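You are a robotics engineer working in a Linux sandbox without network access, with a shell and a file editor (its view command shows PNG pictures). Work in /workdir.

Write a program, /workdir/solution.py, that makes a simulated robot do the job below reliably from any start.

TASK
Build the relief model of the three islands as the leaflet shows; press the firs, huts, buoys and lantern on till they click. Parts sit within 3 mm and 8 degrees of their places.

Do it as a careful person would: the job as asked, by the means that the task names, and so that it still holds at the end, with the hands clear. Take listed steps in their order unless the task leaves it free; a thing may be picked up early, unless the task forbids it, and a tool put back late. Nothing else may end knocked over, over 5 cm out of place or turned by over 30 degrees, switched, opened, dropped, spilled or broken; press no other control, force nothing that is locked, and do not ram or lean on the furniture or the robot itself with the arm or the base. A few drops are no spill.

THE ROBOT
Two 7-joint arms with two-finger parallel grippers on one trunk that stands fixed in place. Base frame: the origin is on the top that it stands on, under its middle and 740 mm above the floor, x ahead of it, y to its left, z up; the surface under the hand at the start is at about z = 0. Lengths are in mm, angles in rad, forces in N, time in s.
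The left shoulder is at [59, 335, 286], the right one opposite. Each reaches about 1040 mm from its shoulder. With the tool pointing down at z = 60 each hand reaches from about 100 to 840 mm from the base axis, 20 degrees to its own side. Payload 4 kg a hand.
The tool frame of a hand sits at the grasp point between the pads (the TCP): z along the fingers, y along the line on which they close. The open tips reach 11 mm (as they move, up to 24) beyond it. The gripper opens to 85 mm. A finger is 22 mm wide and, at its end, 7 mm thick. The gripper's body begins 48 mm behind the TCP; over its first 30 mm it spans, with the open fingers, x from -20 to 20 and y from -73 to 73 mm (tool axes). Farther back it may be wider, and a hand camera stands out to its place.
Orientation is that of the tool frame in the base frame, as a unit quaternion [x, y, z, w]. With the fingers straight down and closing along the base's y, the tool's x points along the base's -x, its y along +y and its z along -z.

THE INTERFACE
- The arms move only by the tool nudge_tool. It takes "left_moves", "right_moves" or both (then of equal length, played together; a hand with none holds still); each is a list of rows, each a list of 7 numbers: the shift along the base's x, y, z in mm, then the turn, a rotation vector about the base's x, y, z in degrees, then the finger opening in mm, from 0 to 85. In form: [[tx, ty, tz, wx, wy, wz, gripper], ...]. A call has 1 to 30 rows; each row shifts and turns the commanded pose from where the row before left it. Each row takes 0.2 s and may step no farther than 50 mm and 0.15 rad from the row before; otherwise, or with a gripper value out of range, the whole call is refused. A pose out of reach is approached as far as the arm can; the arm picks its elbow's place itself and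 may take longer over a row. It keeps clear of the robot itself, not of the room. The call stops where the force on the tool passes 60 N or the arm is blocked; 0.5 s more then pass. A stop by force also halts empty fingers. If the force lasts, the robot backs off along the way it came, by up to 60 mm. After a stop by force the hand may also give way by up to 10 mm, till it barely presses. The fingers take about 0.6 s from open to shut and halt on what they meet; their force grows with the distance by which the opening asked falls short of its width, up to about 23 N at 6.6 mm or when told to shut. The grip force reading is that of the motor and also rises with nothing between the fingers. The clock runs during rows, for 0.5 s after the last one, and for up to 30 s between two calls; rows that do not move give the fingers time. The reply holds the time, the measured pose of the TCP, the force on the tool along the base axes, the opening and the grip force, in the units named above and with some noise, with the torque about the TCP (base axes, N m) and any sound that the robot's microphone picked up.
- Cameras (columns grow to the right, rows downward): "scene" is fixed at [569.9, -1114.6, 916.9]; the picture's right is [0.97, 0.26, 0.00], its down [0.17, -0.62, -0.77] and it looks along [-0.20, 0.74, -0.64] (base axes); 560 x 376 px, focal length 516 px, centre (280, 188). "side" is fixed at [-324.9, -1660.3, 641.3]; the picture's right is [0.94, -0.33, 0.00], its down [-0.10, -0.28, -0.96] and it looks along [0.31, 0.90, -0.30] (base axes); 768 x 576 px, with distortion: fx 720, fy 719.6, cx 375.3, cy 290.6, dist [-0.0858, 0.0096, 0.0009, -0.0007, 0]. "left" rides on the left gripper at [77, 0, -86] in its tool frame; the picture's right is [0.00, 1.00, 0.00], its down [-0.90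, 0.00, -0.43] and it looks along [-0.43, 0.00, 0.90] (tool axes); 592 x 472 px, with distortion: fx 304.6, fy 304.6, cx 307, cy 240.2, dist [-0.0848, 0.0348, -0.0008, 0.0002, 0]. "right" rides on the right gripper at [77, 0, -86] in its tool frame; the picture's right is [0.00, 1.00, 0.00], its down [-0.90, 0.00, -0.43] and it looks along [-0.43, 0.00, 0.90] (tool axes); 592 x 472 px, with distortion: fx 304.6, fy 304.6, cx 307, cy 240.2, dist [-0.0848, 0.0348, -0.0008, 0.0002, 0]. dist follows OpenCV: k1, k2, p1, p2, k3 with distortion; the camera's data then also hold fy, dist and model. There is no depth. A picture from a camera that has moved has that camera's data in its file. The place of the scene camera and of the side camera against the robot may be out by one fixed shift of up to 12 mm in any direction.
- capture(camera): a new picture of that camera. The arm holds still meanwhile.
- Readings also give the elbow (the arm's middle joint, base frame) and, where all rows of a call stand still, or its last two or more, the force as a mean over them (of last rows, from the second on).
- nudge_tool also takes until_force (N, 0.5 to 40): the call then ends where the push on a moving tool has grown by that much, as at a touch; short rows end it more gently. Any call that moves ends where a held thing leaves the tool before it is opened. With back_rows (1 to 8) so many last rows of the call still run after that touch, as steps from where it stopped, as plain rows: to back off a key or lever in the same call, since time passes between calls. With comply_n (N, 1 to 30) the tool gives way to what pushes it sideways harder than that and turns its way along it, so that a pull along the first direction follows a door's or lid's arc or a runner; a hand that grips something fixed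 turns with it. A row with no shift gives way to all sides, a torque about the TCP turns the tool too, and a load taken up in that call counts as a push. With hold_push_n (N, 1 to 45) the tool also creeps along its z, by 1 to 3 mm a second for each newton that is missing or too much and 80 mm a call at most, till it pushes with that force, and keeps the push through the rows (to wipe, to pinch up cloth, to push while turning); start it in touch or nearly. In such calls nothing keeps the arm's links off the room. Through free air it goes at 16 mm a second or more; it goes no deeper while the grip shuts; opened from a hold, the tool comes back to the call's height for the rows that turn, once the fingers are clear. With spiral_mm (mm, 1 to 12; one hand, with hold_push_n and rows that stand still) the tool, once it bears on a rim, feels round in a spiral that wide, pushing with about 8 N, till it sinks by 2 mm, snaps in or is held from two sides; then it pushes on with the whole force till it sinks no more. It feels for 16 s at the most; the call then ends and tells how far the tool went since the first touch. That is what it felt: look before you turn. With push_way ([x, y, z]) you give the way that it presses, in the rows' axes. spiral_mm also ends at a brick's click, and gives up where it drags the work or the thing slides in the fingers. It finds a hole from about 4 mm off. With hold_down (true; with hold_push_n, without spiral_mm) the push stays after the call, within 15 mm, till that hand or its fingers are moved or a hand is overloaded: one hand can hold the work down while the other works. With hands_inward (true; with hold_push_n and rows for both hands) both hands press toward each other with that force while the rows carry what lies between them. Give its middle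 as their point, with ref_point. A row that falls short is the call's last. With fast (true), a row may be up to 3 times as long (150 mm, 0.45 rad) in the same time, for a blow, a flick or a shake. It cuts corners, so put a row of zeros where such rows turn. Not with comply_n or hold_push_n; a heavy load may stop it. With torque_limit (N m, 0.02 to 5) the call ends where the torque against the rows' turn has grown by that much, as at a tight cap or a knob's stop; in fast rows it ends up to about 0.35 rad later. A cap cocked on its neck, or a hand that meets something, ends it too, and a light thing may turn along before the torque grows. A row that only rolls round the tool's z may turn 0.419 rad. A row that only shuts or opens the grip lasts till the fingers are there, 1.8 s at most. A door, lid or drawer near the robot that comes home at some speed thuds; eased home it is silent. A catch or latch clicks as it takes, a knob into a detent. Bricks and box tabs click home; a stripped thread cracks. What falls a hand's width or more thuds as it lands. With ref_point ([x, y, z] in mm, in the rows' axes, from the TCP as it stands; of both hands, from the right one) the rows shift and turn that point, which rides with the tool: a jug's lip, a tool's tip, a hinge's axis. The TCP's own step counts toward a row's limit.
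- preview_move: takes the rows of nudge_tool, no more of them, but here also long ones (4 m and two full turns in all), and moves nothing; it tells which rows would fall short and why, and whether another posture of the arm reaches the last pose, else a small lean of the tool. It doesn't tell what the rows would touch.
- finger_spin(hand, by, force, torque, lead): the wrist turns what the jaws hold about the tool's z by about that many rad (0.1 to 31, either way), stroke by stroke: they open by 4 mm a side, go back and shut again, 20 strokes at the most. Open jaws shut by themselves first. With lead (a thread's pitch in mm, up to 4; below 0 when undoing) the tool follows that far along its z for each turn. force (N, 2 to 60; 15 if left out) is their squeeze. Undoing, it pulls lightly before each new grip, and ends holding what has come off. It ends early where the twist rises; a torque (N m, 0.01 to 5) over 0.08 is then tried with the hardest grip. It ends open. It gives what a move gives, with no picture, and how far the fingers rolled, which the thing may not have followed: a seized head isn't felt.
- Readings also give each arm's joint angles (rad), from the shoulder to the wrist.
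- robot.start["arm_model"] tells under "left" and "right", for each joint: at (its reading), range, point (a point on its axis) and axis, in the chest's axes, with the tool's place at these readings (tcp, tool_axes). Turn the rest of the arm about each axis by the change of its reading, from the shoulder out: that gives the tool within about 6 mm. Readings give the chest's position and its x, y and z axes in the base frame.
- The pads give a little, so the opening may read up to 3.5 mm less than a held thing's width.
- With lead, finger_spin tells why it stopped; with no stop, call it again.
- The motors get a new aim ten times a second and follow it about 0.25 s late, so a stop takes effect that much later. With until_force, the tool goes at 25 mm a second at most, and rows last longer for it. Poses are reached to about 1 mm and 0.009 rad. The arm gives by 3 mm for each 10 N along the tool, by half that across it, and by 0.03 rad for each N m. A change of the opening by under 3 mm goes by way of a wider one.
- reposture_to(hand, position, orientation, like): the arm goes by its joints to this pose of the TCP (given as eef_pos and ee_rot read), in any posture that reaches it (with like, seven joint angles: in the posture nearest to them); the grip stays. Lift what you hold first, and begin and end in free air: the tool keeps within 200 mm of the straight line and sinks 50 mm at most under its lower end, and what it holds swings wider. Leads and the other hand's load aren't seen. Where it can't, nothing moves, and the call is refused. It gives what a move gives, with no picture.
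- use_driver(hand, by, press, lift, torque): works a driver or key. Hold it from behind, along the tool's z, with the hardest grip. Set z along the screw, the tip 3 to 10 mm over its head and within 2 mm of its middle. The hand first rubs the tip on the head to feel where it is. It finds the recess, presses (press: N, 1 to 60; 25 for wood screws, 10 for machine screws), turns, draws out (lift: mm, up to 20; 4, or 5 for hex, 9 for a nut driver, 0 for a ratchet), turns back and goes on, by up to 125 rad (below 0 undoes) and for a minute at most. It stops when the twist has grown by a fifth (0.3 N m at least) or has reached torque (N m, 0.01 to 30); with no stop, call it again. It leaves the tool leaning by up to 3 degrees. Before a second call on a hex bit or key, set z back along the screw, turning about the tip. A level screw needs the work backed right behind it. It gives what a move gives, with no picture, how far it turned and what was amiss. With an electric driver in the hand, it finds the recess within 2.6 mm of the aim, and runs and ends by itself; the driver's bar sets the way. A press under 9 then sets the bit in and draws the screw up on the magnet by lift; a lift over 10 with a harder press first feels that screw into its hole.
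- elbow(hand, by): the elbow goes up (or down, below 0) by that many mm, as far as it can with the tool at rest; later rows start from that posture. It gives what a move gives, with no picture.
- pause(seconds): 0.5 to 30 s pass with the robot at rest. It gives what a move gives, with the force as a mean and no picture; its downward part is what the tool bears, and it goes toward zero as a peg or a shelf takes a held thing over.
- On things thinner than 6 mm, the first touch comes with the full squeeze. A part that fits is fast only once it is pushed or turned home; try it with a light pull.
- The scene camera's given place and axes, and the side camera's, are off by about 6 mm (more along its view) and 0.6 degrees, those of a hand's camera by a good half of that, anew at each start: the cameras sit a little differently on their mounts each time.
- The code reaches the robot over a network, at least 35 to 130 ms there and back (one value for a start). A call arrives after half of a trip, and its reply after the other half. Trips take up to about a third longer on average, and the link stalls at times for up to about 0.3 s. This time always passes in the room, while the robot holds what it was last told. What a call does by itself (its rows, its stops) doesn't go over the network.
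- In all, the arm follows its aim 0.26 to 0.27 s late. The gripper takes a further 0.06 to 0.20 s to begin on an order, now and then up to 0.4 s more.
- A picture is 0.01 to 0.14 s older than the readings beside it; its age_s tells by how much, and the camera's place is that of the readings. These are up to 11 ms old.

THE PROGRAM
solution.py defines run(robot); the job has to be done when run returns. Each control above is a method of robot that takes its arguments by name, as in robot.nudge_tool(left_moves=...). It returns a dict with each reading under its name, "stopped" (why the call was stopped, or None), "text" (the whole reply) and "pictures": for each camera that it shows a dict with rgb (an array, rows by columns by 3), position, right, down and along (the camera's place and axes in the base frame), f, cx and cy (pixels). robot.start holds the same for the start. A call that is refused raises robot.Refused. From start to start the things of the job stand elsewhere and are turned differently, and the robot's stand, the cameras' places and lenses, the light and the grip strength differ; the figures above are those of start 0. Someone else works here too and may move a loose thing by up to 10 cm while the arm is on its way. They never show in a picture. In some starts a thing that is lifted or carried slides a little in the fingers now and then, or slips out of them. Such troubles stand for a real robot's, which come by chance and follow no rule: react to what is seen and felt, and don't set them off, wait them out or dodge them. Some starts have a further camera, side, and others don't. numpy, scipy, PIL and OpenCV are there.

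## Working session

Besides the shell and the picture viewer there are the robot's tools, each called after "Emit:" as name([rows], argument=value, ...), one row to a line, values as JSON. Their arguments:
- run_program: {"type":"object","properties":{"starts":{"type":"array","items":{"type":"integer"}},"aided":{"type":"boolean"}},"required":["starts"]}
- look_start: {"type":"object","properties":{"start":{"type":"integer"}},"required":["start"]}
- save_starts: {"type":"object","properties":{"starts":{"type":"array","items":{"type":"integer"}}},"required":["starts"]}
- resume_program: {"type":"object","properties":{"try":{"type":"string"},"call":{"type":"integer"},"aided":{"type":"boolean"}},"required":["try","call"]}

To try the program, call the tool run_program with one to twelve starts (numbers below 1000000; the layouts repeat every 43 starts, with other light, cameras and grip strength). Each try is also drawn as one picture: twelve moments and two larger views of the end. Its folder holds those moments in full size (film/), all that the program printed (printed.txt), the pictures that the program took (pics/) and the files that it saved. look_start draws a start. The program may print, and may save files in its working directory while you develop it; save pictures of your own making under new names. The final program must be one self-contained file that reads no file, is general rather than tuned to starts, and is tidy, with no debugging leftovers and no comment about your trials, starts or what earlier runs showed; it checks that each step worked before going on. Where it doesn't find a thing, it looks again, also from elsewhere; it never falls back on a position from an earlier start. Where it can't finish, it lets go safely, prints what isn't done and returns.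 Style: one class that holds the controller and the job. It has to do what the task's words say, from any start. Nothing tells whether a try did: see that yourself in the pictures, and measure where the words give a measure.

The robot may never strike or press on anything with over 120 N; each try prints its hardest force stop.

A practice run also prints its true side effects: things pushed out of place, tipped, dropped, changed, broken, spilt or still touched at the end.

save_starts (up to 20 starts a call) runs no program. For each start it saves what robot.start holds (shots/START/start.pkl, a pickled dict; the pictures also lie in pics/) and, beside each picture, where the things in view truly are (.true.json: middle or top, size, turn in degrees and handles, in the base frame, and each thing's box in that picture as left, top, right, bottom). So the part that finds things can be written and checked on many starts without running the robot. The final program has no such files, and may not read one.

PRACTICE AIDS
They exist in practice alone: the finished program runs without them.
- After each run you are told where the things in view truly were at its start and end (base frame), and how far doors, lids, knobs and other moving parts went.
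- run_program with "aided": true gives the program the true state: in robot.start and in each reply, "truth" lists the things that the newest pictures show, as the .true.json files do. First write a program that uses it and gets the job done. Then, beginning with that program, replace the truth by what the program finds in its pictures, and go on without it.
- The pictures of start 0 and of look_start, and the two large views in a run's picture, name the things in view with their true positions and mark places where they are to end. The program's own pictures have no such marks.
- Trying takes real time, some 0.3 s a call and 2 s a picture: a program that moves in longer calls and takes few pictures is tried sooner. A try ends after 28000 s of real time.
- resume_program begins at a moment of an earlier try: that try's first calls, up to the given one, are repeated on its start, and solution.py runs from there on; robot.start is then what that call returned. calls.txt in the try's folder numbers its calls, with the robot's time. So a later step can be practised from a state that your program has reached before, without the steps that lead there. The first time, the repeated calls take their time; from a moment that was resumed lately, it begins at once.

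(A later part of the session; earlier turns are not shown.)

```bash
cd /workdir; cat src/a_head.py src/b_kit.py
```

```text
"""Builds the relief model of the three islands, step by step as the leaflet shows.

Lengths are in mm and poses are 4 x 4 matrices. The functions at the top describe the kit, match
it to pictures and model the arms; the class ReliefBuilder controls the robot and does the job.
"""
from functools import lru_cache
from itertools import islice, product
from types import SimpleNamespace as Record

import cv2
import numpy as np
from scipy import ndimage
from scipy.spatial import ConvexHull, cKDTree
from scipy.spatial.transform import Rotation

UP = np.array([0.0, 0.0, 1.0])


# ---------------------------------------------------------------- poses

def frame(at=(0, 0, 0), yaw=0.0, turn=None):
    """The pose at a point, turned by yaw degrees about z or by the matrix turn."""
    pose = np.eye(4)
    pose[:3, :3] = spin((0, 0, np.radians(yaw))) if turn is None else turn
    pose[:3, 3] = at
    return pose


def spin(vector):
    return Rotation.from_rotvec(vector).as_matrix()


def spin_vector(turn):
    return Rotation.from_matrix(turn).as_rotvec()


def apply(pose, points):
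    return np.asarray(points, float) @ pose[:3, :3].T + pose[:3, 3]


def inverse(pose):
    return frame(-pose[:3, :3].T @ pose[:3, 3], turn=pose[:3, :3].T)


def twist(step):
    """The pose made of a shift (mm) and a rotation vector (degrees)."""
    return frame(step[:3], turn=spin(np.radians(step[3:])))


def shifted(pose, by):
    return frame(pose[:3, 3] + by, turn=pose[:3, :3])


def distance(pose, other):
    return np.linalg.norm(pose[:3, 3] - other[:3, 3])


def angle_between(pose, other):
    return np.degrees(np.linalg.norm(spin_vector(pose[:3, :3] @ other[:3, :3].T)))


def between(pose, goal, step=30.0):
    """Poses on the straight way to the goal, at most step and 6 degrees apart."""
    count = int(max(distance(goal, pose) / step, angle_between(goal, pose) / 6)) + 1
    shift, turn = (goal - pose)[:3, 3], spin_vector(goal[:3, :3] @ pose[:3, :3].T)
    return [frame(pose[:3, 3] + share * shift, turn=spin(share * turn) @ pose[:3, :3])
            for share in np.arange(1, count + 1) / count]


def tilt_of(pose):
    """The angle in degrees between the pose's z and the vertical."""
    return np.degrees(np.arccos(np.clip(pose[2, 2], -1, 1)))


def heading_of(pose):
    return np.degrees(np.arctan2(pose[1, 0], pose[0, 0]))


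def unit(vectors):
    return vectors / np.maximum(np.linalg.norm(vectors, axis=-1, keepdims=True), 1e-9)


def lattice(xs, ys, z):
    """Points at height z, in rows of equal y."""
    x, y = np.meshgrid(xs, ys)
    return np.stack([x, y, np.full(x.shape, float(z))], -1)


# ---------------------------------------------------------------- the kit

# Red, green and blue, in a picture that is balanced on the colour of the table.
COLOURS = {
    'any': (0, 0, 0), 'table': (200, 152, 95), 'sea': (112, 160, 170), 'shoal': (136, 175, 179),
    'surf': (175, 200, 193), 'beach': (230, 208, 165), 'rim': (25, 35, 38),
    'sand': (238, 213, 148), 'meadow': (162, 171, 66), 'forest': (80, 114, 55),
    'hilltop': (152, 103, 64), 'rock': (162, 144, 121), 'fir': (56, 82, 46), 'red': (172, 54, 36),
    'yellow': (200, 155, 40), 'white': (225, 203, 170), 'wood': (215, 165, 108),
    'thatch': (180, 128, 53), 'slate': (80, 71, 61), 'orange': (205, 116, 48),
    'purple': (118, 80, 114),
}
INK = {name: number for number, name in enumerate(COLOURS)}
PALETTE = np.array(list(COLOURS.values()), np.float32)
WARM_SHADE = np.array([0.13, -0.03, -0.2], np.float32)

BOARD_SIZE = (280.0, 190.0)
BOARD_TOP = 18.0
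LAYER_HEIGHT = 11.0
# Islands, buoys and boats on the board: x, y and heading of each; then x and height of its pegs.
SITES = {
    'long': ((-54.76, 44.23, 9.95), ((-18, 53), (18, 53), (64, 31))),
    'round': ((87.25, -13.29, 62.0), ((-12.5, 31), (12.5, 86))),
    'oval': ((-67.15, -50.02, -8.05), ((-20, 31), (20, 31))),
    'yellow buoy': ((117.95, -74.0, 0.0), ((0, 9),)),
    'red buoy': ((36.0, -17.9, 0.0), ((0, 9),)),
    'purple boat': ((101.03, 69.84, 172.0), ((-13, 11), (13, 11))),
    'orange boat': ((25.9, -66.21, 12.0), ((-13, 11), (13, 11))),
}
# The leaflet's order: the part, its site, its x on the site and the number of layers under it.
STEPS = (
    ('long sand', 'long', 0, 0), ('oval sand', 'oval', 0, 0), ('round sand', 'round', 0, 0),
    ('long meadow', 'long', 0, 1), ('oval meadow', 'oval', 0, 1), ('round meadow', 'round', 0, 1),
    ('round rock', 'round', 0, 2), ('long forest', 'long', 0, 2), ('long hilltop', 'long', 0, 3),
    ('tower', 'round', 12.5, 3), ('lantern', 'round', 12.5, 7),
    ('fir', 'long', 64, 2), ('fir', 'long', 18, 4), ('fir', 'long', -18, 4),
    ('hut', 'oval', 20, 2), ('hut', 'oval', -20, 2),
    ('yellow buoy', 'yellow buoy', 0, 0), ('red buoy', 'red buoy', 0, 0),
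    ('purple boat', 'purple boat', 0, 0), ('orange boat', 'orange boat', 0, 0),
)
CLICKING = ('lantern', 'fir', 'hut', 'yellow buoy', 'red buoy')
#OUTLINES
HULL = [(26.2, 0), (19.2, 4.7), (9, 8.9), (-9, 8.9), (-19.5, 7.2), (-19.5, -7.2), (-9, -8.9),
        (9, -8.9), (19.2, -4.7)]
# Turned parts: radius and height of each ring from the foot up, with the colour above that ring.
PROFILES = {
    'tower': ((13.1, 0, 'white'), (12, 11, 'red'), (11.3, 22.1, 'white'), (10.3, 33.3, 'red'),
              (9.6, 44.4, 'wood')),
    'lantern': ((9.3, 0, 'slate'), (9.3, 3.1, 'yellow'), (9.3, 13.4, 'slate'),
                (10.4, 13.4, 'slate'), (0.5, 21, 'slate')),
    'fir': ((10.5, 0, 'fir'), (10.4, 11.3, 'fir'), (8.2, 18, 'fir'), (8.6, 18, 'fir'),
            (5.2, 27, 'fir'), (5.6, 27, 'fir'), (0.4, 37.6, 'fir')),
    'hut': ((11.6, 0, 'white'), (11.6, 13.3, 'thatch'), (13.2, 13.3, 'thatch'),
            (0.5, 26.8, 'thatch')),
    'yellow buoy': ((8.1, 0, 'yellow'), (8, 12, 'yellow'), (2.75, 21, 'yellow'),
                    (2.75, 24.6, 'yellow')),
    'red buoy': ((8.1, 0, 'red'), (8, 12, 'red'), (2.75, 21, 'red'), (2.75, 24.6, 'red')),
}


def circle(radius, x=0.0, corners=20):
    angles = np.arange(corners) * 2 * np.pi / corners
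    return np.c_[x + radius * np.cos(angles), radius * np.sin(angles)]


def rectangle(length, width, x=0.0):
    return np.array([(-1, -1), (1, -1), (1, 1), (-1, 1)]) * (length / 2, width / 2) + (x, 0)


def subdivided(outline, spacing):
    """The same closed outline with no side longer than spacing."""
    outline = np.asarray(outline, float)
    return np.vstack([np.linspace(a, b, int(np.linalg.norm(b - a) // spacing) + 1, endpoint=False)
                      for a, b in zip(outline, np.roll(outline, -1, 0))])


def widened(outline, by):
    outline = np.asarray(outline, float)
    sides = unit(np.roll(outline, -1, 0) - outline)
    along = unit(sides + np.roll(sides, 1, 0))
    return outline + by * np.c_[along[:, 1], -along[:, 0]] / (along * sides).sum(1)[:, None]


def ring(outline, z):
    return np.c_[outline, np.full(len(outline), float(z))]


def loft(rings, colours, foot=None):
    """The faces, as (corners, colour, colour around), of a solid made of stacked rings."""
    faces = [(rings[0][::-1], foot or colours[0], None), (rings[-1], colours[-1], None)]
    for low, high, colour in zip(rings, rings[1:], colours):
        faces += [(np.array([low[j - 1], low[j], high[j], high[j - 1]]), colour, None)
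                  for j in range(len(low))]
    return faces


def prism(outline, low, high, side, top):
    return loft([ring(outline, low), ring(outline, high)], [side, top])


def holes(xs, radius, z, around, downward=False):
    return [(ring(circle(radius, x, 12), z)[::-1 if downward else 1], 'any', around) for x in xs]


def make_shape(pieces, spacing=3.0):
    """Turns lists of faces, later lists drawn over earlier ones, into a shape that can be matched.

    Besides the faces it holds samples of their edges, each with the faces on its two sides.
    """
    faces = [face for piece in pieces for face in piece]
    corners = [face[0] for face in faces]
    normals = unit(np.array([np.cross(c, np.roll(c, -1, 0)).sum(0) for c in corners]))
    sides = {(tuple(a.round(2)), tuple(b.round(2))): number for number, c in enumerate(corners)
             for a, b in zip(c, np.roll(c, -1, 0))}
    samples = []
    for (a, b), face in sides.items():
        other = sides.get((b, a), face)
        inner, outer = faces[face][1], faces[face][2] or faces[other][1]
        sharp = inner != outer or normals[face] @ normals[other] < 0.3
        crease = sharp and (len(corners[face]), face) >= (len(corners[other]), other)
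        a, b = np.array(a), np.array(b)
        count = int(np.linalg.norm(b - a) // spacing) + 1
        samples += [(a + (b - a) * (k + 0.5) / count, unit(b - a), face, other, INK[inner],
                     INK[outer], crease) for k in range(count)]
    names = ('points', 'tangents', 'face', 'other', 'inner', 'outer', 'crease')
    vertices = np.vstack(corners)
    return Record(
        vertices=vertices, starts=np.cumsum([0] + [len(c) for c in corners]), normals=normals,
        centres=np.array([c.mean(0) for c in corners]), inks=[INK[face[1]] for face in faces],
        ranks=np.array([rank for rank, piece in enumerate(pieces) for _ in piece]),
        edges=Record(**dict(zip(names, map(np.array, zip(*samples))))),
        low=vertices.min(0), high=vertices.max(0), middle=(vertices.min(0) + vertices.max(0)) / 2)


def skin(outline, low, high, spacing=4.0):
    """Points on the walls and the top of a prism, as an obstacle."""
    outline = np.asarray(outline, np.float32)
    inside = lattice(*(np.arange(a, b, spacing) for a, b in
                       zip(outline.min(0), outline.max(0))), high).reshape(-1, 3)
    inside = inside[[cv2.pointPolygonTest(outline, (x, y), False) > 0 for x, y, _ in inside]]
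    heights = np.linspace(high, low, int((high - low) // (2 * spacing)) + 2)
    return np.vstack([ring(subdivided(outline, spacing), z) for z in heights] + [inside])


def dots_on(shape, count=240):
    """Points spread evenly over the shape's faces, with the normal and the colour at each."""
    fans = [(face, shape.centres[face], a, b) for face, ink in enumerate(shape.inks) if ink
            for corners in [shape.vertices[shape.starts[face]:shape.starts[face + 1]]]
            for a, b in zip(corners, np.roll(corners, -1, 0))]
    faces, centres, firsts, seconds = map(np.array, zip(*fans))
    areas = np.cumsum(np.linalg.norm(np.cross(firsts - centres, seconds - centres), axis=1))
    numbers = np.arange(count) + 0.5
    chosen = np.searchsorted(areas, numbers / count * areas[-1])
    out, across = np.sqrt(numbers * 0.618 % 1)[:, None], (numbers * 0.755 % 1)[:, None]
    rim = across * firsts[chosen] + (1 - across) * seconds[chosen]
    return Record(points=out * rim + (1 - out) * centres[chosen],
                  normals=shape.normals[faces[chosen]], inks=np.array(shape.inks)[faces[chosen]])


def site_pose(site, x=0.0, z=0.0):
    """The pose on the board of a point of a site, z above the board's top."""
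    across, along, heading = SITES[site][0]
    return frame((across, along, BOARD_TOP + z), heading) @ frame((x, 0, 0))


def make_step(kind, site, x, layers):
    """A step: its part's seat on the board, and the x and height of the pegs as seen from there."""
    height = layers * LAYER_HEIGHT
    pegs = [(at - x, top - height) for at, top in SITES[site][1]
            if top > height and (kind not in PROFILES or at == x)]
    return Record(kind=kind, site=site, seat=site_pose(site, x, height), pegs=pegs,
                  entry=max(top for _, top in pegs), clicks=kind in CLICKING, done=False,
                  stuck=False, misses=0)


def make_part(kind):
    """The shape of a part, with its key colour, its outline and its skin."""
    if kind in PROFILES:
        profile = PROFILES[kind]
        rings = [ring(circle(radius), z) for radius, z, _ in profile]
        pieces = [loft(rings, [colour for _, _, colour in profile], foot='wood'),
                  holes([0], 3.5, 0, 'wood', downward=True)]
        if kind == 'tower':
            pieces.append(holes([0], 3.7, profile[-1][1], 'wood'))
        key = {'tower': 'red', 'lantern': 'slate'}.get(kind, profile[-1][2])
        outline = circle(max(row[0] for row in profile))
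        points = np.vstack(rings + [(low + high) / 2 for low, high in zip(rings, rings[1:])])
    elif kind in OUTLINES:
        site, key = kind.split()
        outline = np.array(OUTLINES[kind])
        xs = [x for x, _ in SITES[site][1] if x < outline[:, 0].max()]
        pieces = [prism(outline, 0, LAYER_HEIGHT, key, key),
                  holes(xs, 3.6, LAYER_HEIGHT, key) + holes(xs, 3.6, 0, key, downward=True)]
        points = skin(outline, 0, LAYER_HEIGHT)
    else:
        key, outline = kind.split()[0], np.array(HULL, float)
        cabin = rectangle(12.1, 10.7, -0.2)
        pieces = [prism(outline, 0, 12, key, key),
                  holes([-13, 13], 2.5, 12, key) + holes([-13, 13], 2.5, 0, key, downward=True),
                  prism(cabin, 12, 20, 'white', 'white')]
        points = np.vstack([skin(outline, 0, 12), skin(cabin, 12, 20)])
    shape = make_shape(pieces)
    shape.kind, shape.key, shape.turned = kind, key, kind in PROFILES
    shape.outline, shape.skin, shape.dots = outline, points, dots_on(shape)
    shape.size = np.linalg.norm(shape.high - shape.low)
    return shape


def make_board():
    """The shapes of the printed board and of its pegs."""
    outline = subdivided(rectangle(*BOARD_SIZE), 30)
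    pieces = [prism(outline, 0, BOARD_TOP, 'rim', 'sea'), [], []]
    pegs, points = [], []
    for site, (_, site_pegs) in SITES.items():
        place = site_pose(site)
        if site + ' sand' in OUTLINES:
            coast = OUTLINES[site + ' sand']
            pieces[1].append((apply(place, ring(widened(coast, 5.7), 0)), 'surf', 'shoal'))
            pieces[2].append((apply(place, ring(widened(coast, -0.6), 0)), 'beach', 'surf'))
        elif site in PROFILES:
            pieces[2].append((apply(place, ring(circle(8.6), 0)), site.split()[0], 'sea'))
        for x, height in site_pegs:
            around = apply(place, ring(circle(3.2, x, 6), 0))[:, :2]
            pegs.append(prism(around, BOARD_TOP, BOARD_TOP + height, 'wood', 'wood'))
            points.append(skin(around, BOARD_TOP, BOARD_TOP + height))
    board, pegs = make_shape(pieces, 5.0), make_shape(pegs, 100.0)
    board.skin, pegs.skin = skin(outline, 0, BOARD_TOP), np.vstack(points)
    return board, pegs
```

```bash
cd /workdir; cat src/c_vision.py src/d_find.py
```

```text
# ---------------------------------------------------------------- pictures

def table_gain(rgb):
    """The gains that give the table its usual colour, or None where too little of it shows."""
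    logs = np.log(np.asarray(rgb, float)[::4, ::4].reshape(-1, 3) + 1)
    hues = logs - logs[:, [1]]
    table = PALETTE[INK['table']]
    centre = np.log(table / table[1])
    for width in (2.0, 1.4, 1.0, 1.0):
        near = (np.abs(hues - centre) < np.array([0.05, 1, 0.09]) * width).all(1)
        near &= logs[:, 0] > 4.5
        if near.mean() < 0.03:
            return None
        centre = np.median(hues[near], 0)
    return table / np.exp(np.percentile(logs[near, 1], 70) + centre)


def make_view(picture, gain):
    """A picture with its colours balanced by the gains, and its camera."""
    image = (picture['rgb'] * gain).astype(np.float32)
    axes = np.array([picture['right'], picture['down'], picture['along']]).T
    return Record(image=image, hidden=np.zeros(image.shape[:2], np.uint8),
                  pose=frame(picture['position'], turn=Rotation.from_matrix(axes).as_matrix()),
                  focal=np.array([picture['f'], picture.get('fy', picture['f'])]),
                  centre=np.array([picture['cx'], picture['cy']]),
                  lens=np.array(picture.get('dist', np.zeros(5)), float))


def distort(view, x, y):
    k1, k2, p1, p2, k3 = view.lens
    r = x * x + y * y
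    gain = 1 + r * (k1 + r * (k2 + r * k3))
    return (x * gain + 2 * p1 * x * y + p2 * (r + 2 * x * x),
            y * gain + p1 * (r + 2 * y * y) + 2 * p2 * x * y)


def project(view, points, camera=None):
    """The pixels of points of the base frame."""
    camera = view.pose if camera is None else camera
    local = (points - camera[:3, 3]) @ camera[:3, :3]
    flat = local[..., :2] / np.maximum(local[..., 2:], 1e-3)
    flat = flat / np.maximum(np.linalg.norm(flat, axis=-1, keepdims=True) / 2, 1)
    return np.stack(distort(view, flat[..., 0], flat[..., 1]), -1) * view.focal + view.centre


def cast(view, pixels, z):
    """The points at height z that are seen at the pixels; NaN where there is none."""
    seen = (np.asarray(pixels, float) - view.centre) / view.focal
    flat = seen.copy()
    for _ in range(8):
        flat += seen - np.stack(distort(view, flat[..., 0], flat[..., 1]), -1)
    rays = np.insert(flat, 2, 1, axis=-1) @ view.pose[:3, :3].T
    drop = np.where(rays[..., 2:] < -0.05, rays[..., 2:], np.nan)
    return view.pose[:3, 3] + rays * (z - view.pose[2, 3]) / drop


def sample(image, pixels, how=cv2.INTER_LINEAR, beyond=0):
    """The image's values at an array of pixels with rows and columns."""
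    return cv2.remap(image, np.asarray(pixels, np.float32), None, how, borderValue=(beyond,) * 4)


def is_hidden(mask, pixels):
    return sample(mask, pixels[None], cv2.INTER_NEAREST, 1)[0] > 0


def mismatch(rgb, colour, darkest=0.15):
    """How far colours are from a colour in any shade, in units of their usual scatter.

    Shade may be neutral, or warm where the light comes off the table.
    """
    shade = (rgb * colour).sum(-1) / np.maximum((colour * colour).sum(-1), 1)
    expected = colour * np.clip(shade, darkest, 1.3)[..., None]
    warmer = expected * WARM_SHADE * np.clip(2.2 * (1 - shade), 0, 1)[..., None]
    along = ((rgb - expected) * warmer).sum(-1) / np.maximum((warmer * warmer).sum(-1), 1e-3)
    expected = expected + warmer * np.clip(along, 0, 1)[..., None]
    purity = 1 - colour.min(-1) / np.maximum(colour.max(-1), 1)
    scatter = 4 + np.linalg.norm(expected, axis=-1) * (0.02 + 0.05 * purity ** 2)
    return np.linalg.norm(rgb - expected, axis=-1) / scatter


def likeness(rgb, inks):
    return np.where(inks == INK['any'], 1, 1 / (1 + (mismatch(rgb, PALETTE[inks]) / 2) ** 4))


def facing(view, shape, pose):
    eye = apply(inverse(pose), view.pose[:3, 3])
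    return ((eye - shape.centres) * shape.normals).sum(1) > 0, eye


def paint(view, shape, pose, canvas):
    """Draws the shape with the numbers of its colours, plus one."""
    front, eye = facing(view, shape, pose)
    pixels = np.round(project(view, apply(pose, shape.vertices)) * 8).astype(np.int32)
    is_cap = np.diff(shape.starts) > 4
    order = np.lexsort((-np.linalg.norm(shape.centres - eye, axis=1), is_cap, shape.ranks))
    for face in order[front[order]]:
        cv2.fillPoly(canvas, [pixels[shape.starts[face]:shape.starts[face + 1]]],
                     shape.inks[face] + 1, shift=3)
    return canvas


def painted(view, things):
    """A picture of the (shape, pose) pairs, each drawn over the ones before it."""
    canvas = np.zeros_like(view.hidden)
    for shape, pose in things:
        paint(view, shape, pose, canvas)
    return canvas


def covered(view, things):
    """The same view, in which the (shape, pose) pairs count as hidden."""
    hidden = view.hidden | cv2.dilate(painted(view, things), np.ones((7, 7), np.uint8))
    return Record(**{**vars(view), 'hidden': hidden})


def visible_edges(view, shape, pose, creases):
    """The edge samples that the camera should see, with their pixels and outward normals."""
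    edges = shape.edges
    front, _ = facing(view, shape, pose)
    rim = front[edges.face] & ~front[edges.other]
    crease = front[edges.face] & front[edges.other] & edges.crease
    chosen = np.flatnonzero(rim | (crease & (creases | (edges.inner != edges.outer))))
    points = edges.points[chosen]
    pixels = project(view, apply(pose, points))
    along = unit(project(view, apply(pose, points + 0.1 * edges.tangents[chosen])) - pixels)
    normals = np.c_[-along[:, 1], along[:, 0]]
    drawn, hidden = painted(view, [(shape, pose)]), view.hidden
    within, without = (sample(drawn, (pixels + side * normals)[None], cv2.INTER_NEAREST)[0]
                       for side in (-1.3, 1.8))
    inner = edges.inner[chosen]
    outer = np.where(rim[chosen], np.maximum(without.astype(int) - 1, 0), edges.outer[chosen])
    printed = (edges.face == edges.other)[chosen]
    keep = (within == inner + 1) & np.where(rim[chosen], outer != inner,
                                            printed | (without == outer + 1))
    count = (keep | is_hidden(np.zeros_like(hidden), pixels)).sum()
    keep &= ~is_hidden(hidden, pixels - 2 * normals) & ~is_hidden(hidden, pixels + 2 * normals)
    return Record(view=view, points=points[keep], pixels=pixels[keep], normals=normals[keep],
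                  inner=inner[keep], outer=outer[keep], drawn=drawn,
                  share=keep.sum() / max(count, 1))


def trace_edges(edges, reach):
    """Looks along each edge's normal for the step in colour; adds where it is and how clear."""
    steps = np.arange(-reach - 2.5, reach + 2.6, 0.5)
    rgb = sample(edges.view.image, edges.pixels[:, None] + edges.normals[:, None] * steps[:, None],
                 cv2.INTER_CUBIC)
    change = np.linalg.norm(rgb[:, 4:] - rgb[:, :-4], axis=2)[:, 2:-2]
    light = np.linalg.norm(rgb, axis=2)
    contrast = change / (np.maximum(light[:, 6:-2], light[:, 2:-6]) + 40)
    inner, outer = edges.inner[:, None], edges.outer[:, None]
    own = likeness(rgb, inner)
    beyond = np.where(outer == INK['any'], 1 - 0.5 * own[:, 8:], likeness(rgb[:, 8:], outer))
    clear = contrast ** 2 / (contrast ** 2 + 0.01) * (0.15 + 0.85 * own[:, :-8] * beyond)
    peak = (change[:, 1:-1] >= change[:, :-2]) & (change[:, 1:-1] >= change[:, 2:])
    clear = clear[:, 1:-1] * peak
    best = np.argmax(clear * np.exp(-0.5 * (steps[5:-5] / reach) ** 2), axis=1)
    rows = np.arange(len(best))
    before, at, after = (change[rows, best + k] for k in range(3))
    fine = 0.25 * (after - before) / np.maximum(2 * at - before - after, 1e-3)
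    offsets = steps[5:-5][best] + np.clip(fine, -0.25, 0.25)
    edges.found = edges.pixels + edges.normals * offsets[:, None]
    edges.weights = np.minimum(clear[rows, best] / 0.25, 1)
    return edges


def edge_errors(edges, pose, camera=None):
    seen = project(edges.view, apply(pose, edges.points), camera)
    return ((seen - edges.found) * edges.normals).sum(1)


def settle(errors, weights, start, spread, scale):
    """One robust Gauss-Newton step on errors(x) in pixels, with x expected within spread of 0."""
    base = errors(start)
    slope = np.array([errors(start + 0.01 * axis) - base for axis in np.eye(len(start))]).T / 0.01
    step = np.zeros(len(start))
    for width in (3 * scale, 2 * scale, scale, scale):
        trust = weights / (1 + ((base + slope @ step) / width) ** 2) ** 2 / max(scale, 0.7) ** 2
        step = -np.linalg.solve(slope.T * trust @ slope + np.diag(1 / spread ** 2),
                                slope.T * trust @ base + start / spread ** 2)
    return start + step


def fill_of(edges):
    """How well the picture has the colours that the shape should show between its edges."""
    drawn, view = edges.drawn, edges.view
    core = (cv2.erode(drawn, None) == cv2.dilate(drawn, None)) & (drawn > 1) & (view.hidden == 0)
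    every = 1 + core.sum() // 3000
    return likeness(view.image[core][::every], drawn[core][::every] - 1).mean() if core.any() else 0


def fit(views, shape, pose, spread, reaches=(6, 4, 2.5, 2), axes=np.eye(3)):
    """Moves the shape from the pose onto its edges in the views and rates the match.

    spread gives the expected errors of the pose along and about the axes, in mm and degrees.
    """
    def posed(x):
        return pivot @ twist(x) @ inverse(pivot) @ pose

    def errors(x):
        moved = posed(x)
        return np.concatenate([edge_errors(edges, moved) for edges in seen])

    pivot = frame(apply(pose, shape.middle), turn=axes)
    step, spread = np.zeros(6), np.array(spread, float)
    for reach in reaches:
        seen = [visible_edges(view, shape, posed(step), reach < 3) for view in views]
        seen = [trace_edges(edges, reach) for edges in seen if len(edges.points) >= 8]
        if not seen:
            return Record(shape=shape, pose=pose, middle=pivot[:3, 3], score=0.0, share=0.0)
        weights = np.concatenate([edges.weights for edges in seen])
        step = settle(errors, weights, step, spread, reach / 3)
    close = (weights / (1 + (errors(step) / 0.9) ** 4)).mean()
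    return Record(shape=shape, pose=posed(step), middle=apply(posed(step), shape.middle),
                  score=close * np.mean([fill_of(edges) for edges in seen]), edges=seen[0],
                  share=sum(edges.share for edges in seen) / len(views))


def best_of(matches):
    return max(matches, key=lambda match: match.score)


def solve_mount(sightings, board, mount):
    """Fits the board's pose and the camera's pose on the tool to the board's edges in some views.

    Returns both poses and the median error, in pixels, of the worst view.
    """
    def poses(x):
        return board @ frame((x[0], x[1], 0), x[2]), mount @ twist(x[3:])

    def errors(x):
        pose, camera = poses(x)
        return [edge_errors(edges, pose, edges.view.tool @ camera) for edges in sightings]

    weights = np.concatenate([edges.weights for edges in sightings])
    x, spread = np.zeros(9), np.array([20, 20, 5, 3, 3, 3, 0.5, 0.5, 0.5])
    for scale in (10, 4, 1.5, 0.7, 0.7):
        x = settle(lambda x: np.concatenate(errors(x)), weights, x, spread, scale)
    return (*poses(x), max(np.median(np.abs(error)) for error in errors(x)))

# ---------------------------------------------------------------- finding things

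# The least and greatest log(red / green), log(blue / green) and log brightness of key colours.
KEY_RANGES = {
    'table': ((0.19, -0.58, 4.0), (0.33, -0.32, 6.0)),
    'sea': ((-0.8, -0.08, 4.0), (-0.18, 0.3, 6.0)),
    'sand': ((-0.08, -0.52, 4.8), (0.19, -0.25, 6.0)),
    'meadow': ((-0.14, -1.25, 4.2), (0.07, -0.68, 5.3)),
    'forest': ((-0.55, -0.95, 3.9), (-0.15, -0.48, 4.9)),
    'hilltop': ((0.335, -0.62, 4.1), (0.48, -0.34, 4.95)),
    'rock': ((0.04, -0.29, 4.35), (0.21, -0.07, 5.2)),
    'fir': ((-0.55, -0.9, 3.0), (0.03, -0.38, 4.5)),
    'red': ((0.68, -0.8, 3.3), (1.5, -0.15, 5.0)),
    'yellow': ((0.14, -1.8, 3.8), (0.39, -0.92, 5.2)),
    'thatch': ((0.24, -1.05, 4.2), (0.41, -0.62, 5.1)),
    'slate': ((0.02, -0.3, 3.4), (0.23, 0.0, 4.6)),
    'orange': ((0.47, -1.6, 3.7), (0.82, -0.58, 5.1)),
    'purple': ((0.22, 0.05, 3.5), (0.62, 0.65, 5.1)),
}
BROKEN_KEYS = ('red', 'orange', 'purple')
SIGHT = 680.0


def colour_mask(view, key):
    if not hasattr(view, 'hues'):
        red, green, blue = cv2.split(np.log(cv2.GaussianBlur(view.image, (0, 0), 0.7) + 6))
        view.hues = cv2.merge([red - green, blue - green, (red + green + blue) / 3])
    return (cv2.inRange(view.hues, *KEY_RANGES[key]) > 0) & (view.hidden == 0)


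def patches(mask, least, gap=1):
    """The pixels of each patch that is least pixels thick; those within the gap count as one."""
    mask = cv2.morphologyEx(mask.view(np.uint8), cv2.MORPH_OPEN, np.ones(least))
    labels = ndimage.label(cv2.dilate(mask, np.ones((gap, gap))))[0] * mask
    for number, box in enumerate(ndimage.find_objects(labels), 1):
        rows, columns = np.nonzero(labels[box] == number)
        if len(rows) >= 10:
            yield np.c_[columns + box[1].start, rows + box[0].start]


def blobs(view, key):
    """The patches of a key colour; where bands or a cabin cut it, the groups of patches."""
    if key in BROKEN_KEYS:
        return patches(colour_mask(view, key), (2, 1), int(4500 / view.pose[2, 3]) | 1)
    return patches(colour_mask(view, key), (3, 3))


def long_axis(points):
    """The heading in degrees along which the points spread most."""
    _, vectors = np.linalg.eigh(np.cov(points[:, :2].T))
    return np.degrees(np.arctan2(vectors[1, 1], vectors[0, 1]))


def pose_on_blob(view, shape, blob, yaw):
    """The upright pose, turned by yaw, whose key colour covers the blob; None if sizes differ."""
    seen = cast(view, blob.mean(0), shape.middle[2])
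    pose = frame(seen, yaw) @ frame(-shape.middle)
    for _ in range(3):
        drawn = (painted(view, [(shape, pose)]) == INK[shape.key] + 1) & (view.hidden == 0)
        if not 0.4 < drawn.sum() / len(blob) < 6.7:
            return None
        error = seen - cast(view, cv2.findNonZero(drawn.view(np.uint8)).mean(0)[0], shape.middle[2])
        if not np.isfinite(error).all():
            return None
        pose = shifted(pose, error)
        if np.linalg.norm(error) < 3:
            break
    return pose


def fit_resting(view, shape, pose):
    """Fits a part whose height and tilt are known."""
    reach = np.clip(1700 / distance(pose, view.pose), 4, 12)
    spread = (6, 6, 0.01, 0.01, 0.01, 0.01 if shape.turned and pose[2, 2] > 0.99 else 12)
    match = fit([view], shape, pose, spread, (reach, 0.6 * reach, 2.5, 2))
    if 0.2 < match.score < 0.7 and distance(match.pose, pose) > 2:
        match = fit([view], shape, match.pose, spread, (reach, 0.6 * reach, 2.5, 2))
    return match


def match_blob(view, shape, blob):
    """The matches of the shape, upright on the table, to a blob of its key colour."""
    points = cast(view, blob[::1 + len(blob) // 200], shape.middle[2])
    if np.isfinite(points).all() and 0.12 < np.ptp(points, axis=0).max() / shape.size < 1.6:
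        for turn in [0] if shape.turned else [0, 180]:
            pose = pose_on_blob(view, shape, blob, long_axis(points) + turn)
            if pose is not None:
                yield fit_resting(view, shape, pose)


def table_around(view, match):
    """The share of a match's surroundings that looks like the table."""
    inside = (match.edges.drawn > 0).view(np.uint8)
    around = cv2.dilate(inside, np.ones((15, 15))) > cv2.dilate(inside, np.ones((5, 5)))
    around &= view.hidden == 0
    return colour_mask(view, 'table')[around].mean() if around.any() else 0.0


def in_sight(view, shape, pose):
    pixels = project(view, apply(pose, shape.skin))
    return distance(pose, view.pose) < SIGHT and is_hidden(view.hidden, pixels).mean() < 0.45


def is_gone(view, shape, pose):
    """Whether the view shows nothing of the part's key colour where it should."""
    if distance(pose, view.pose) > 0.7 * SIGHT or not in_sight(view, shape, pose):
        return False
    drawn = painted(view, [(shape, pose)]) * (view.hidden == 0)
    return ((drawn == INK[shape.key] + 1).sum() > 0.2 * (drawn > 0).sum()
            and colour_mask(view, shape.key)[drawn > 0].mean() < 0.03)


def find_board(view, board):
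    """The pose at which the board's blue best covers the blue in the view, and how well."""
    cell = 6.0
    grid = lattice(np.arange(-100, 760, cell), np.arange(-1250, 850, cell), BOARD_TOP)
    pixels = project(view, grid)
    seen = sample(view.hidden, pixels, cv2.INTER_NEAREST, 1) == 0
    blue = seen * (sample(colour_mask(view, 'sea').astype(np.float32), pixels) * 2 - 1)
    above = Record(pose=frame((0, 0, 1e5), turn=DOWNWARD @ spin((0, 0, np.pi))), lens=np.zeros(5),
                   focal=np.full(2, 1e5 / cell), centre=np.full(2, 32.0))
    best = (-1.0, None)
    for yaw in range(0, 360, 5):
        drawn = paint(above, board, frame(yaw=yaw), np.zeros((65, 65), np.uint8))[::-1]
        water = (drawn == INK['sea'] + 1).astype(np.float32)
        land = np.where(drawn, drawn == INK['beach'] + 1, cv2.dilate(drawn, np.ones((7, 7))) > 0)
        pattern = (water / water.sum() - land / land.sum()).astype(np.float32) / 2
        _, score, _, (x, y) = cv2.minMaxLoc(cv2.matchTemplate(blue, pattern, cv2.TM_CCORR))
        if score > best[0]:
            best = (score, frame(grid[y + 32, x + 32] * (1, 1, 0), yaw))
    return best


def detect(view, shapes, explained):
    """All matches of the shapes, upright on the table, to patches that are not yet explained."""
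    table = cv2.blur(colour_mask(view, 'table').astype(np.float32), (25, 25))
    for key in sorted({shape.key for shape in shapes}):
        for blob in blobs(view, key):
            spot = cast(view, blob.mean(0), LAYER_HEIGHT)
            pixels = blob[:, 1], blob[:, 0]
            if (np.linalg.norm(spot - view.pose[:3, 3]) < SIGHT and table[pixels].max() > 0.25
                    and (explained[pixels] > 0).mean() < 0.7):
                for shape in shapes:
                    if shape.key == key:
                        yield from match_blob(view, shape, blob)


def expected_in(view, things):
    """How well the colour of each pixel is accounted for by the table and the things on it."""
    canvas, expected = painted(view, things), np.zeros(view.hidden.shape, np.float32)
    canvas[canvas == 0] = INK['table'] + 1
    for ink in np.unique(canvas) - 1:
        near = cv2.dilate((canvas == ink + 1).view(np.uint8), np.ones((5, 5))) > 0
        expected[near] = np.maximum(expected[near], likeness(view.image[near], ink))
    return expected


def strays(view, shape, things):
    """The places where the view shows the shape's colours although none of the things has them.

    Each comes with the area that shows, as a share of what the whole part would cover.
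    """
    own = np.max([likeness(view.image, ink) for ink in set(shape.dots.inks)], axis=0)
    amiss = ((own > 0.5) | colour_mask(view, shape.key)) & (expected_in(view, things) < 0.5)
    for blob in patches(amiss & (view.hidden == 0), (3, 3), 7):
        spot = cast(view, blob.mean(0), BOARD_TOP)
        reach = np.linalg.norm(spot - view.pose[:3, 3])
        share = 5 * len(blob) * (reach / view.focal[0] / shape.size) ** 2
        if reach < SIGHT and 0.06 < share < 5:
            yield spot, share


def guess_poses(views, shape, things, spot, support, count=10):
    """Poses near the spot, turned any way, in which the shape covers colours that are amiss.

    Its lowest point lies between the table and the height support. Many random poses are rated,
    and the best of them are improved by ever smaller random steps.
    """
    def rate(turns, places):
        matrices = turns.as_matrix().astype(np.float32).transpose(0, 2, 1)
        points = (dots.points - shape.middle).astype(np.float32) @ matrices
        resting = -points[..., 2].min(1)
        places[:, 2] = np.clip(places[:, 2], resting, resting + support)
        points += places[:, None]
        total = 0
        for view, maps in zip(views, evidence):
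            pixels = project(view, points)
            toward = unit(view.pose[:3, 3] - places)
            area = np.maximum(turns.inv().apply(toward) @ dots.normals.T, 0)
            for ink, image in maps.items():
                own = dots.inks == ink
                total = total + (sample(image, pixels[:, own]) * area[:, own]).sum(1)
        return total

    dots, evidence = shape.dots, []
    for view in views:
        expected = np.maximum(expected_in(view, things), 0.3)
        evidence.append({ink: ((likeness(view.image, ink) - expected) * (view.hidden == 0))
                         .astype(np.float32) for ink in set(dots.inks)})
    random = np.random.default_rng(0)
    turns = Rotation.from_quat(random.normal(size=(8000, 4)))
    places = spot + random.normal(size=(8000, 3)) * (10 + shape.size / 8)
    places[:, 2] = random.uniform(0, 75, 8000)
    kept = np.argsort(-rate(turns, places))[:80]
    for stride in np.geomspace(0.5, 0.04, 16):
        parents = np.repeat(kept, 12)
        steps = stride * random.normal(size=(len(parents), 6))
        steps[::12] = 0
        turns = Rotation.from_rotvec(steps[:, 3:]) * turns[parents]
        places = places[parents] + steps[:, :3] * shape.size / 4
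        scores = rate(turns, places)
        kept = np.arange(0, len(parents), 12) + scores.reshape(-1, 12).argmax(1)
    poses = []
    for number in kept[np.argsort(-scores[kept])]:
        pose = frame(places[number], turn=turns[number].as_matrix()) @ frame(-shape.middle)
        axes = [2] if shape.turned else [0, 2]
        if all(distance(pose, other) > 10 or np.abs(pose - other)[:3, axes].max() > 0.25
               for other in poses):
            poses.append(pose)
    return poses[:count]


def locate(views, shape, things, spot):
    """The best match of a part that lies near the spot in any way, on the table or the things."""
    def rested(pose, reaches):
        match = fit(views, shape, pose, (5, 5, 5, 15, 15, 15), reaches)
        foot = apply(match.pose, shape.vertices)[:, 2].min()
        match.score -= 0.02 * np.clip(max(foot - support, -foot) - 2, 0, 8)
        return match

    points = np.vstack([apply(pose, thing.skin) for thing, pose in things])
    near = np.linalg.norm((points - spot)[:, :2], axis=1) < shape.size / 2 + 15
    support = points[near, 2].max(initial=0)
    poses = guess_poses(views, shape, things, spot, support)
    poses += [pose @ frame(shape.middle, turn=spin(np.pi * axis)) @ frame(-shape.middle)
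              for pose in poses[:2] for axis in np.eye(3)]
    matches = sorted((rested(pose, (8, 5, 3, 2)) for pose in poses), key=lambda match: -match.score)
    return best_of(rested(match.pose, (5, 3, 2, 2)) for match in matches[:4])
```

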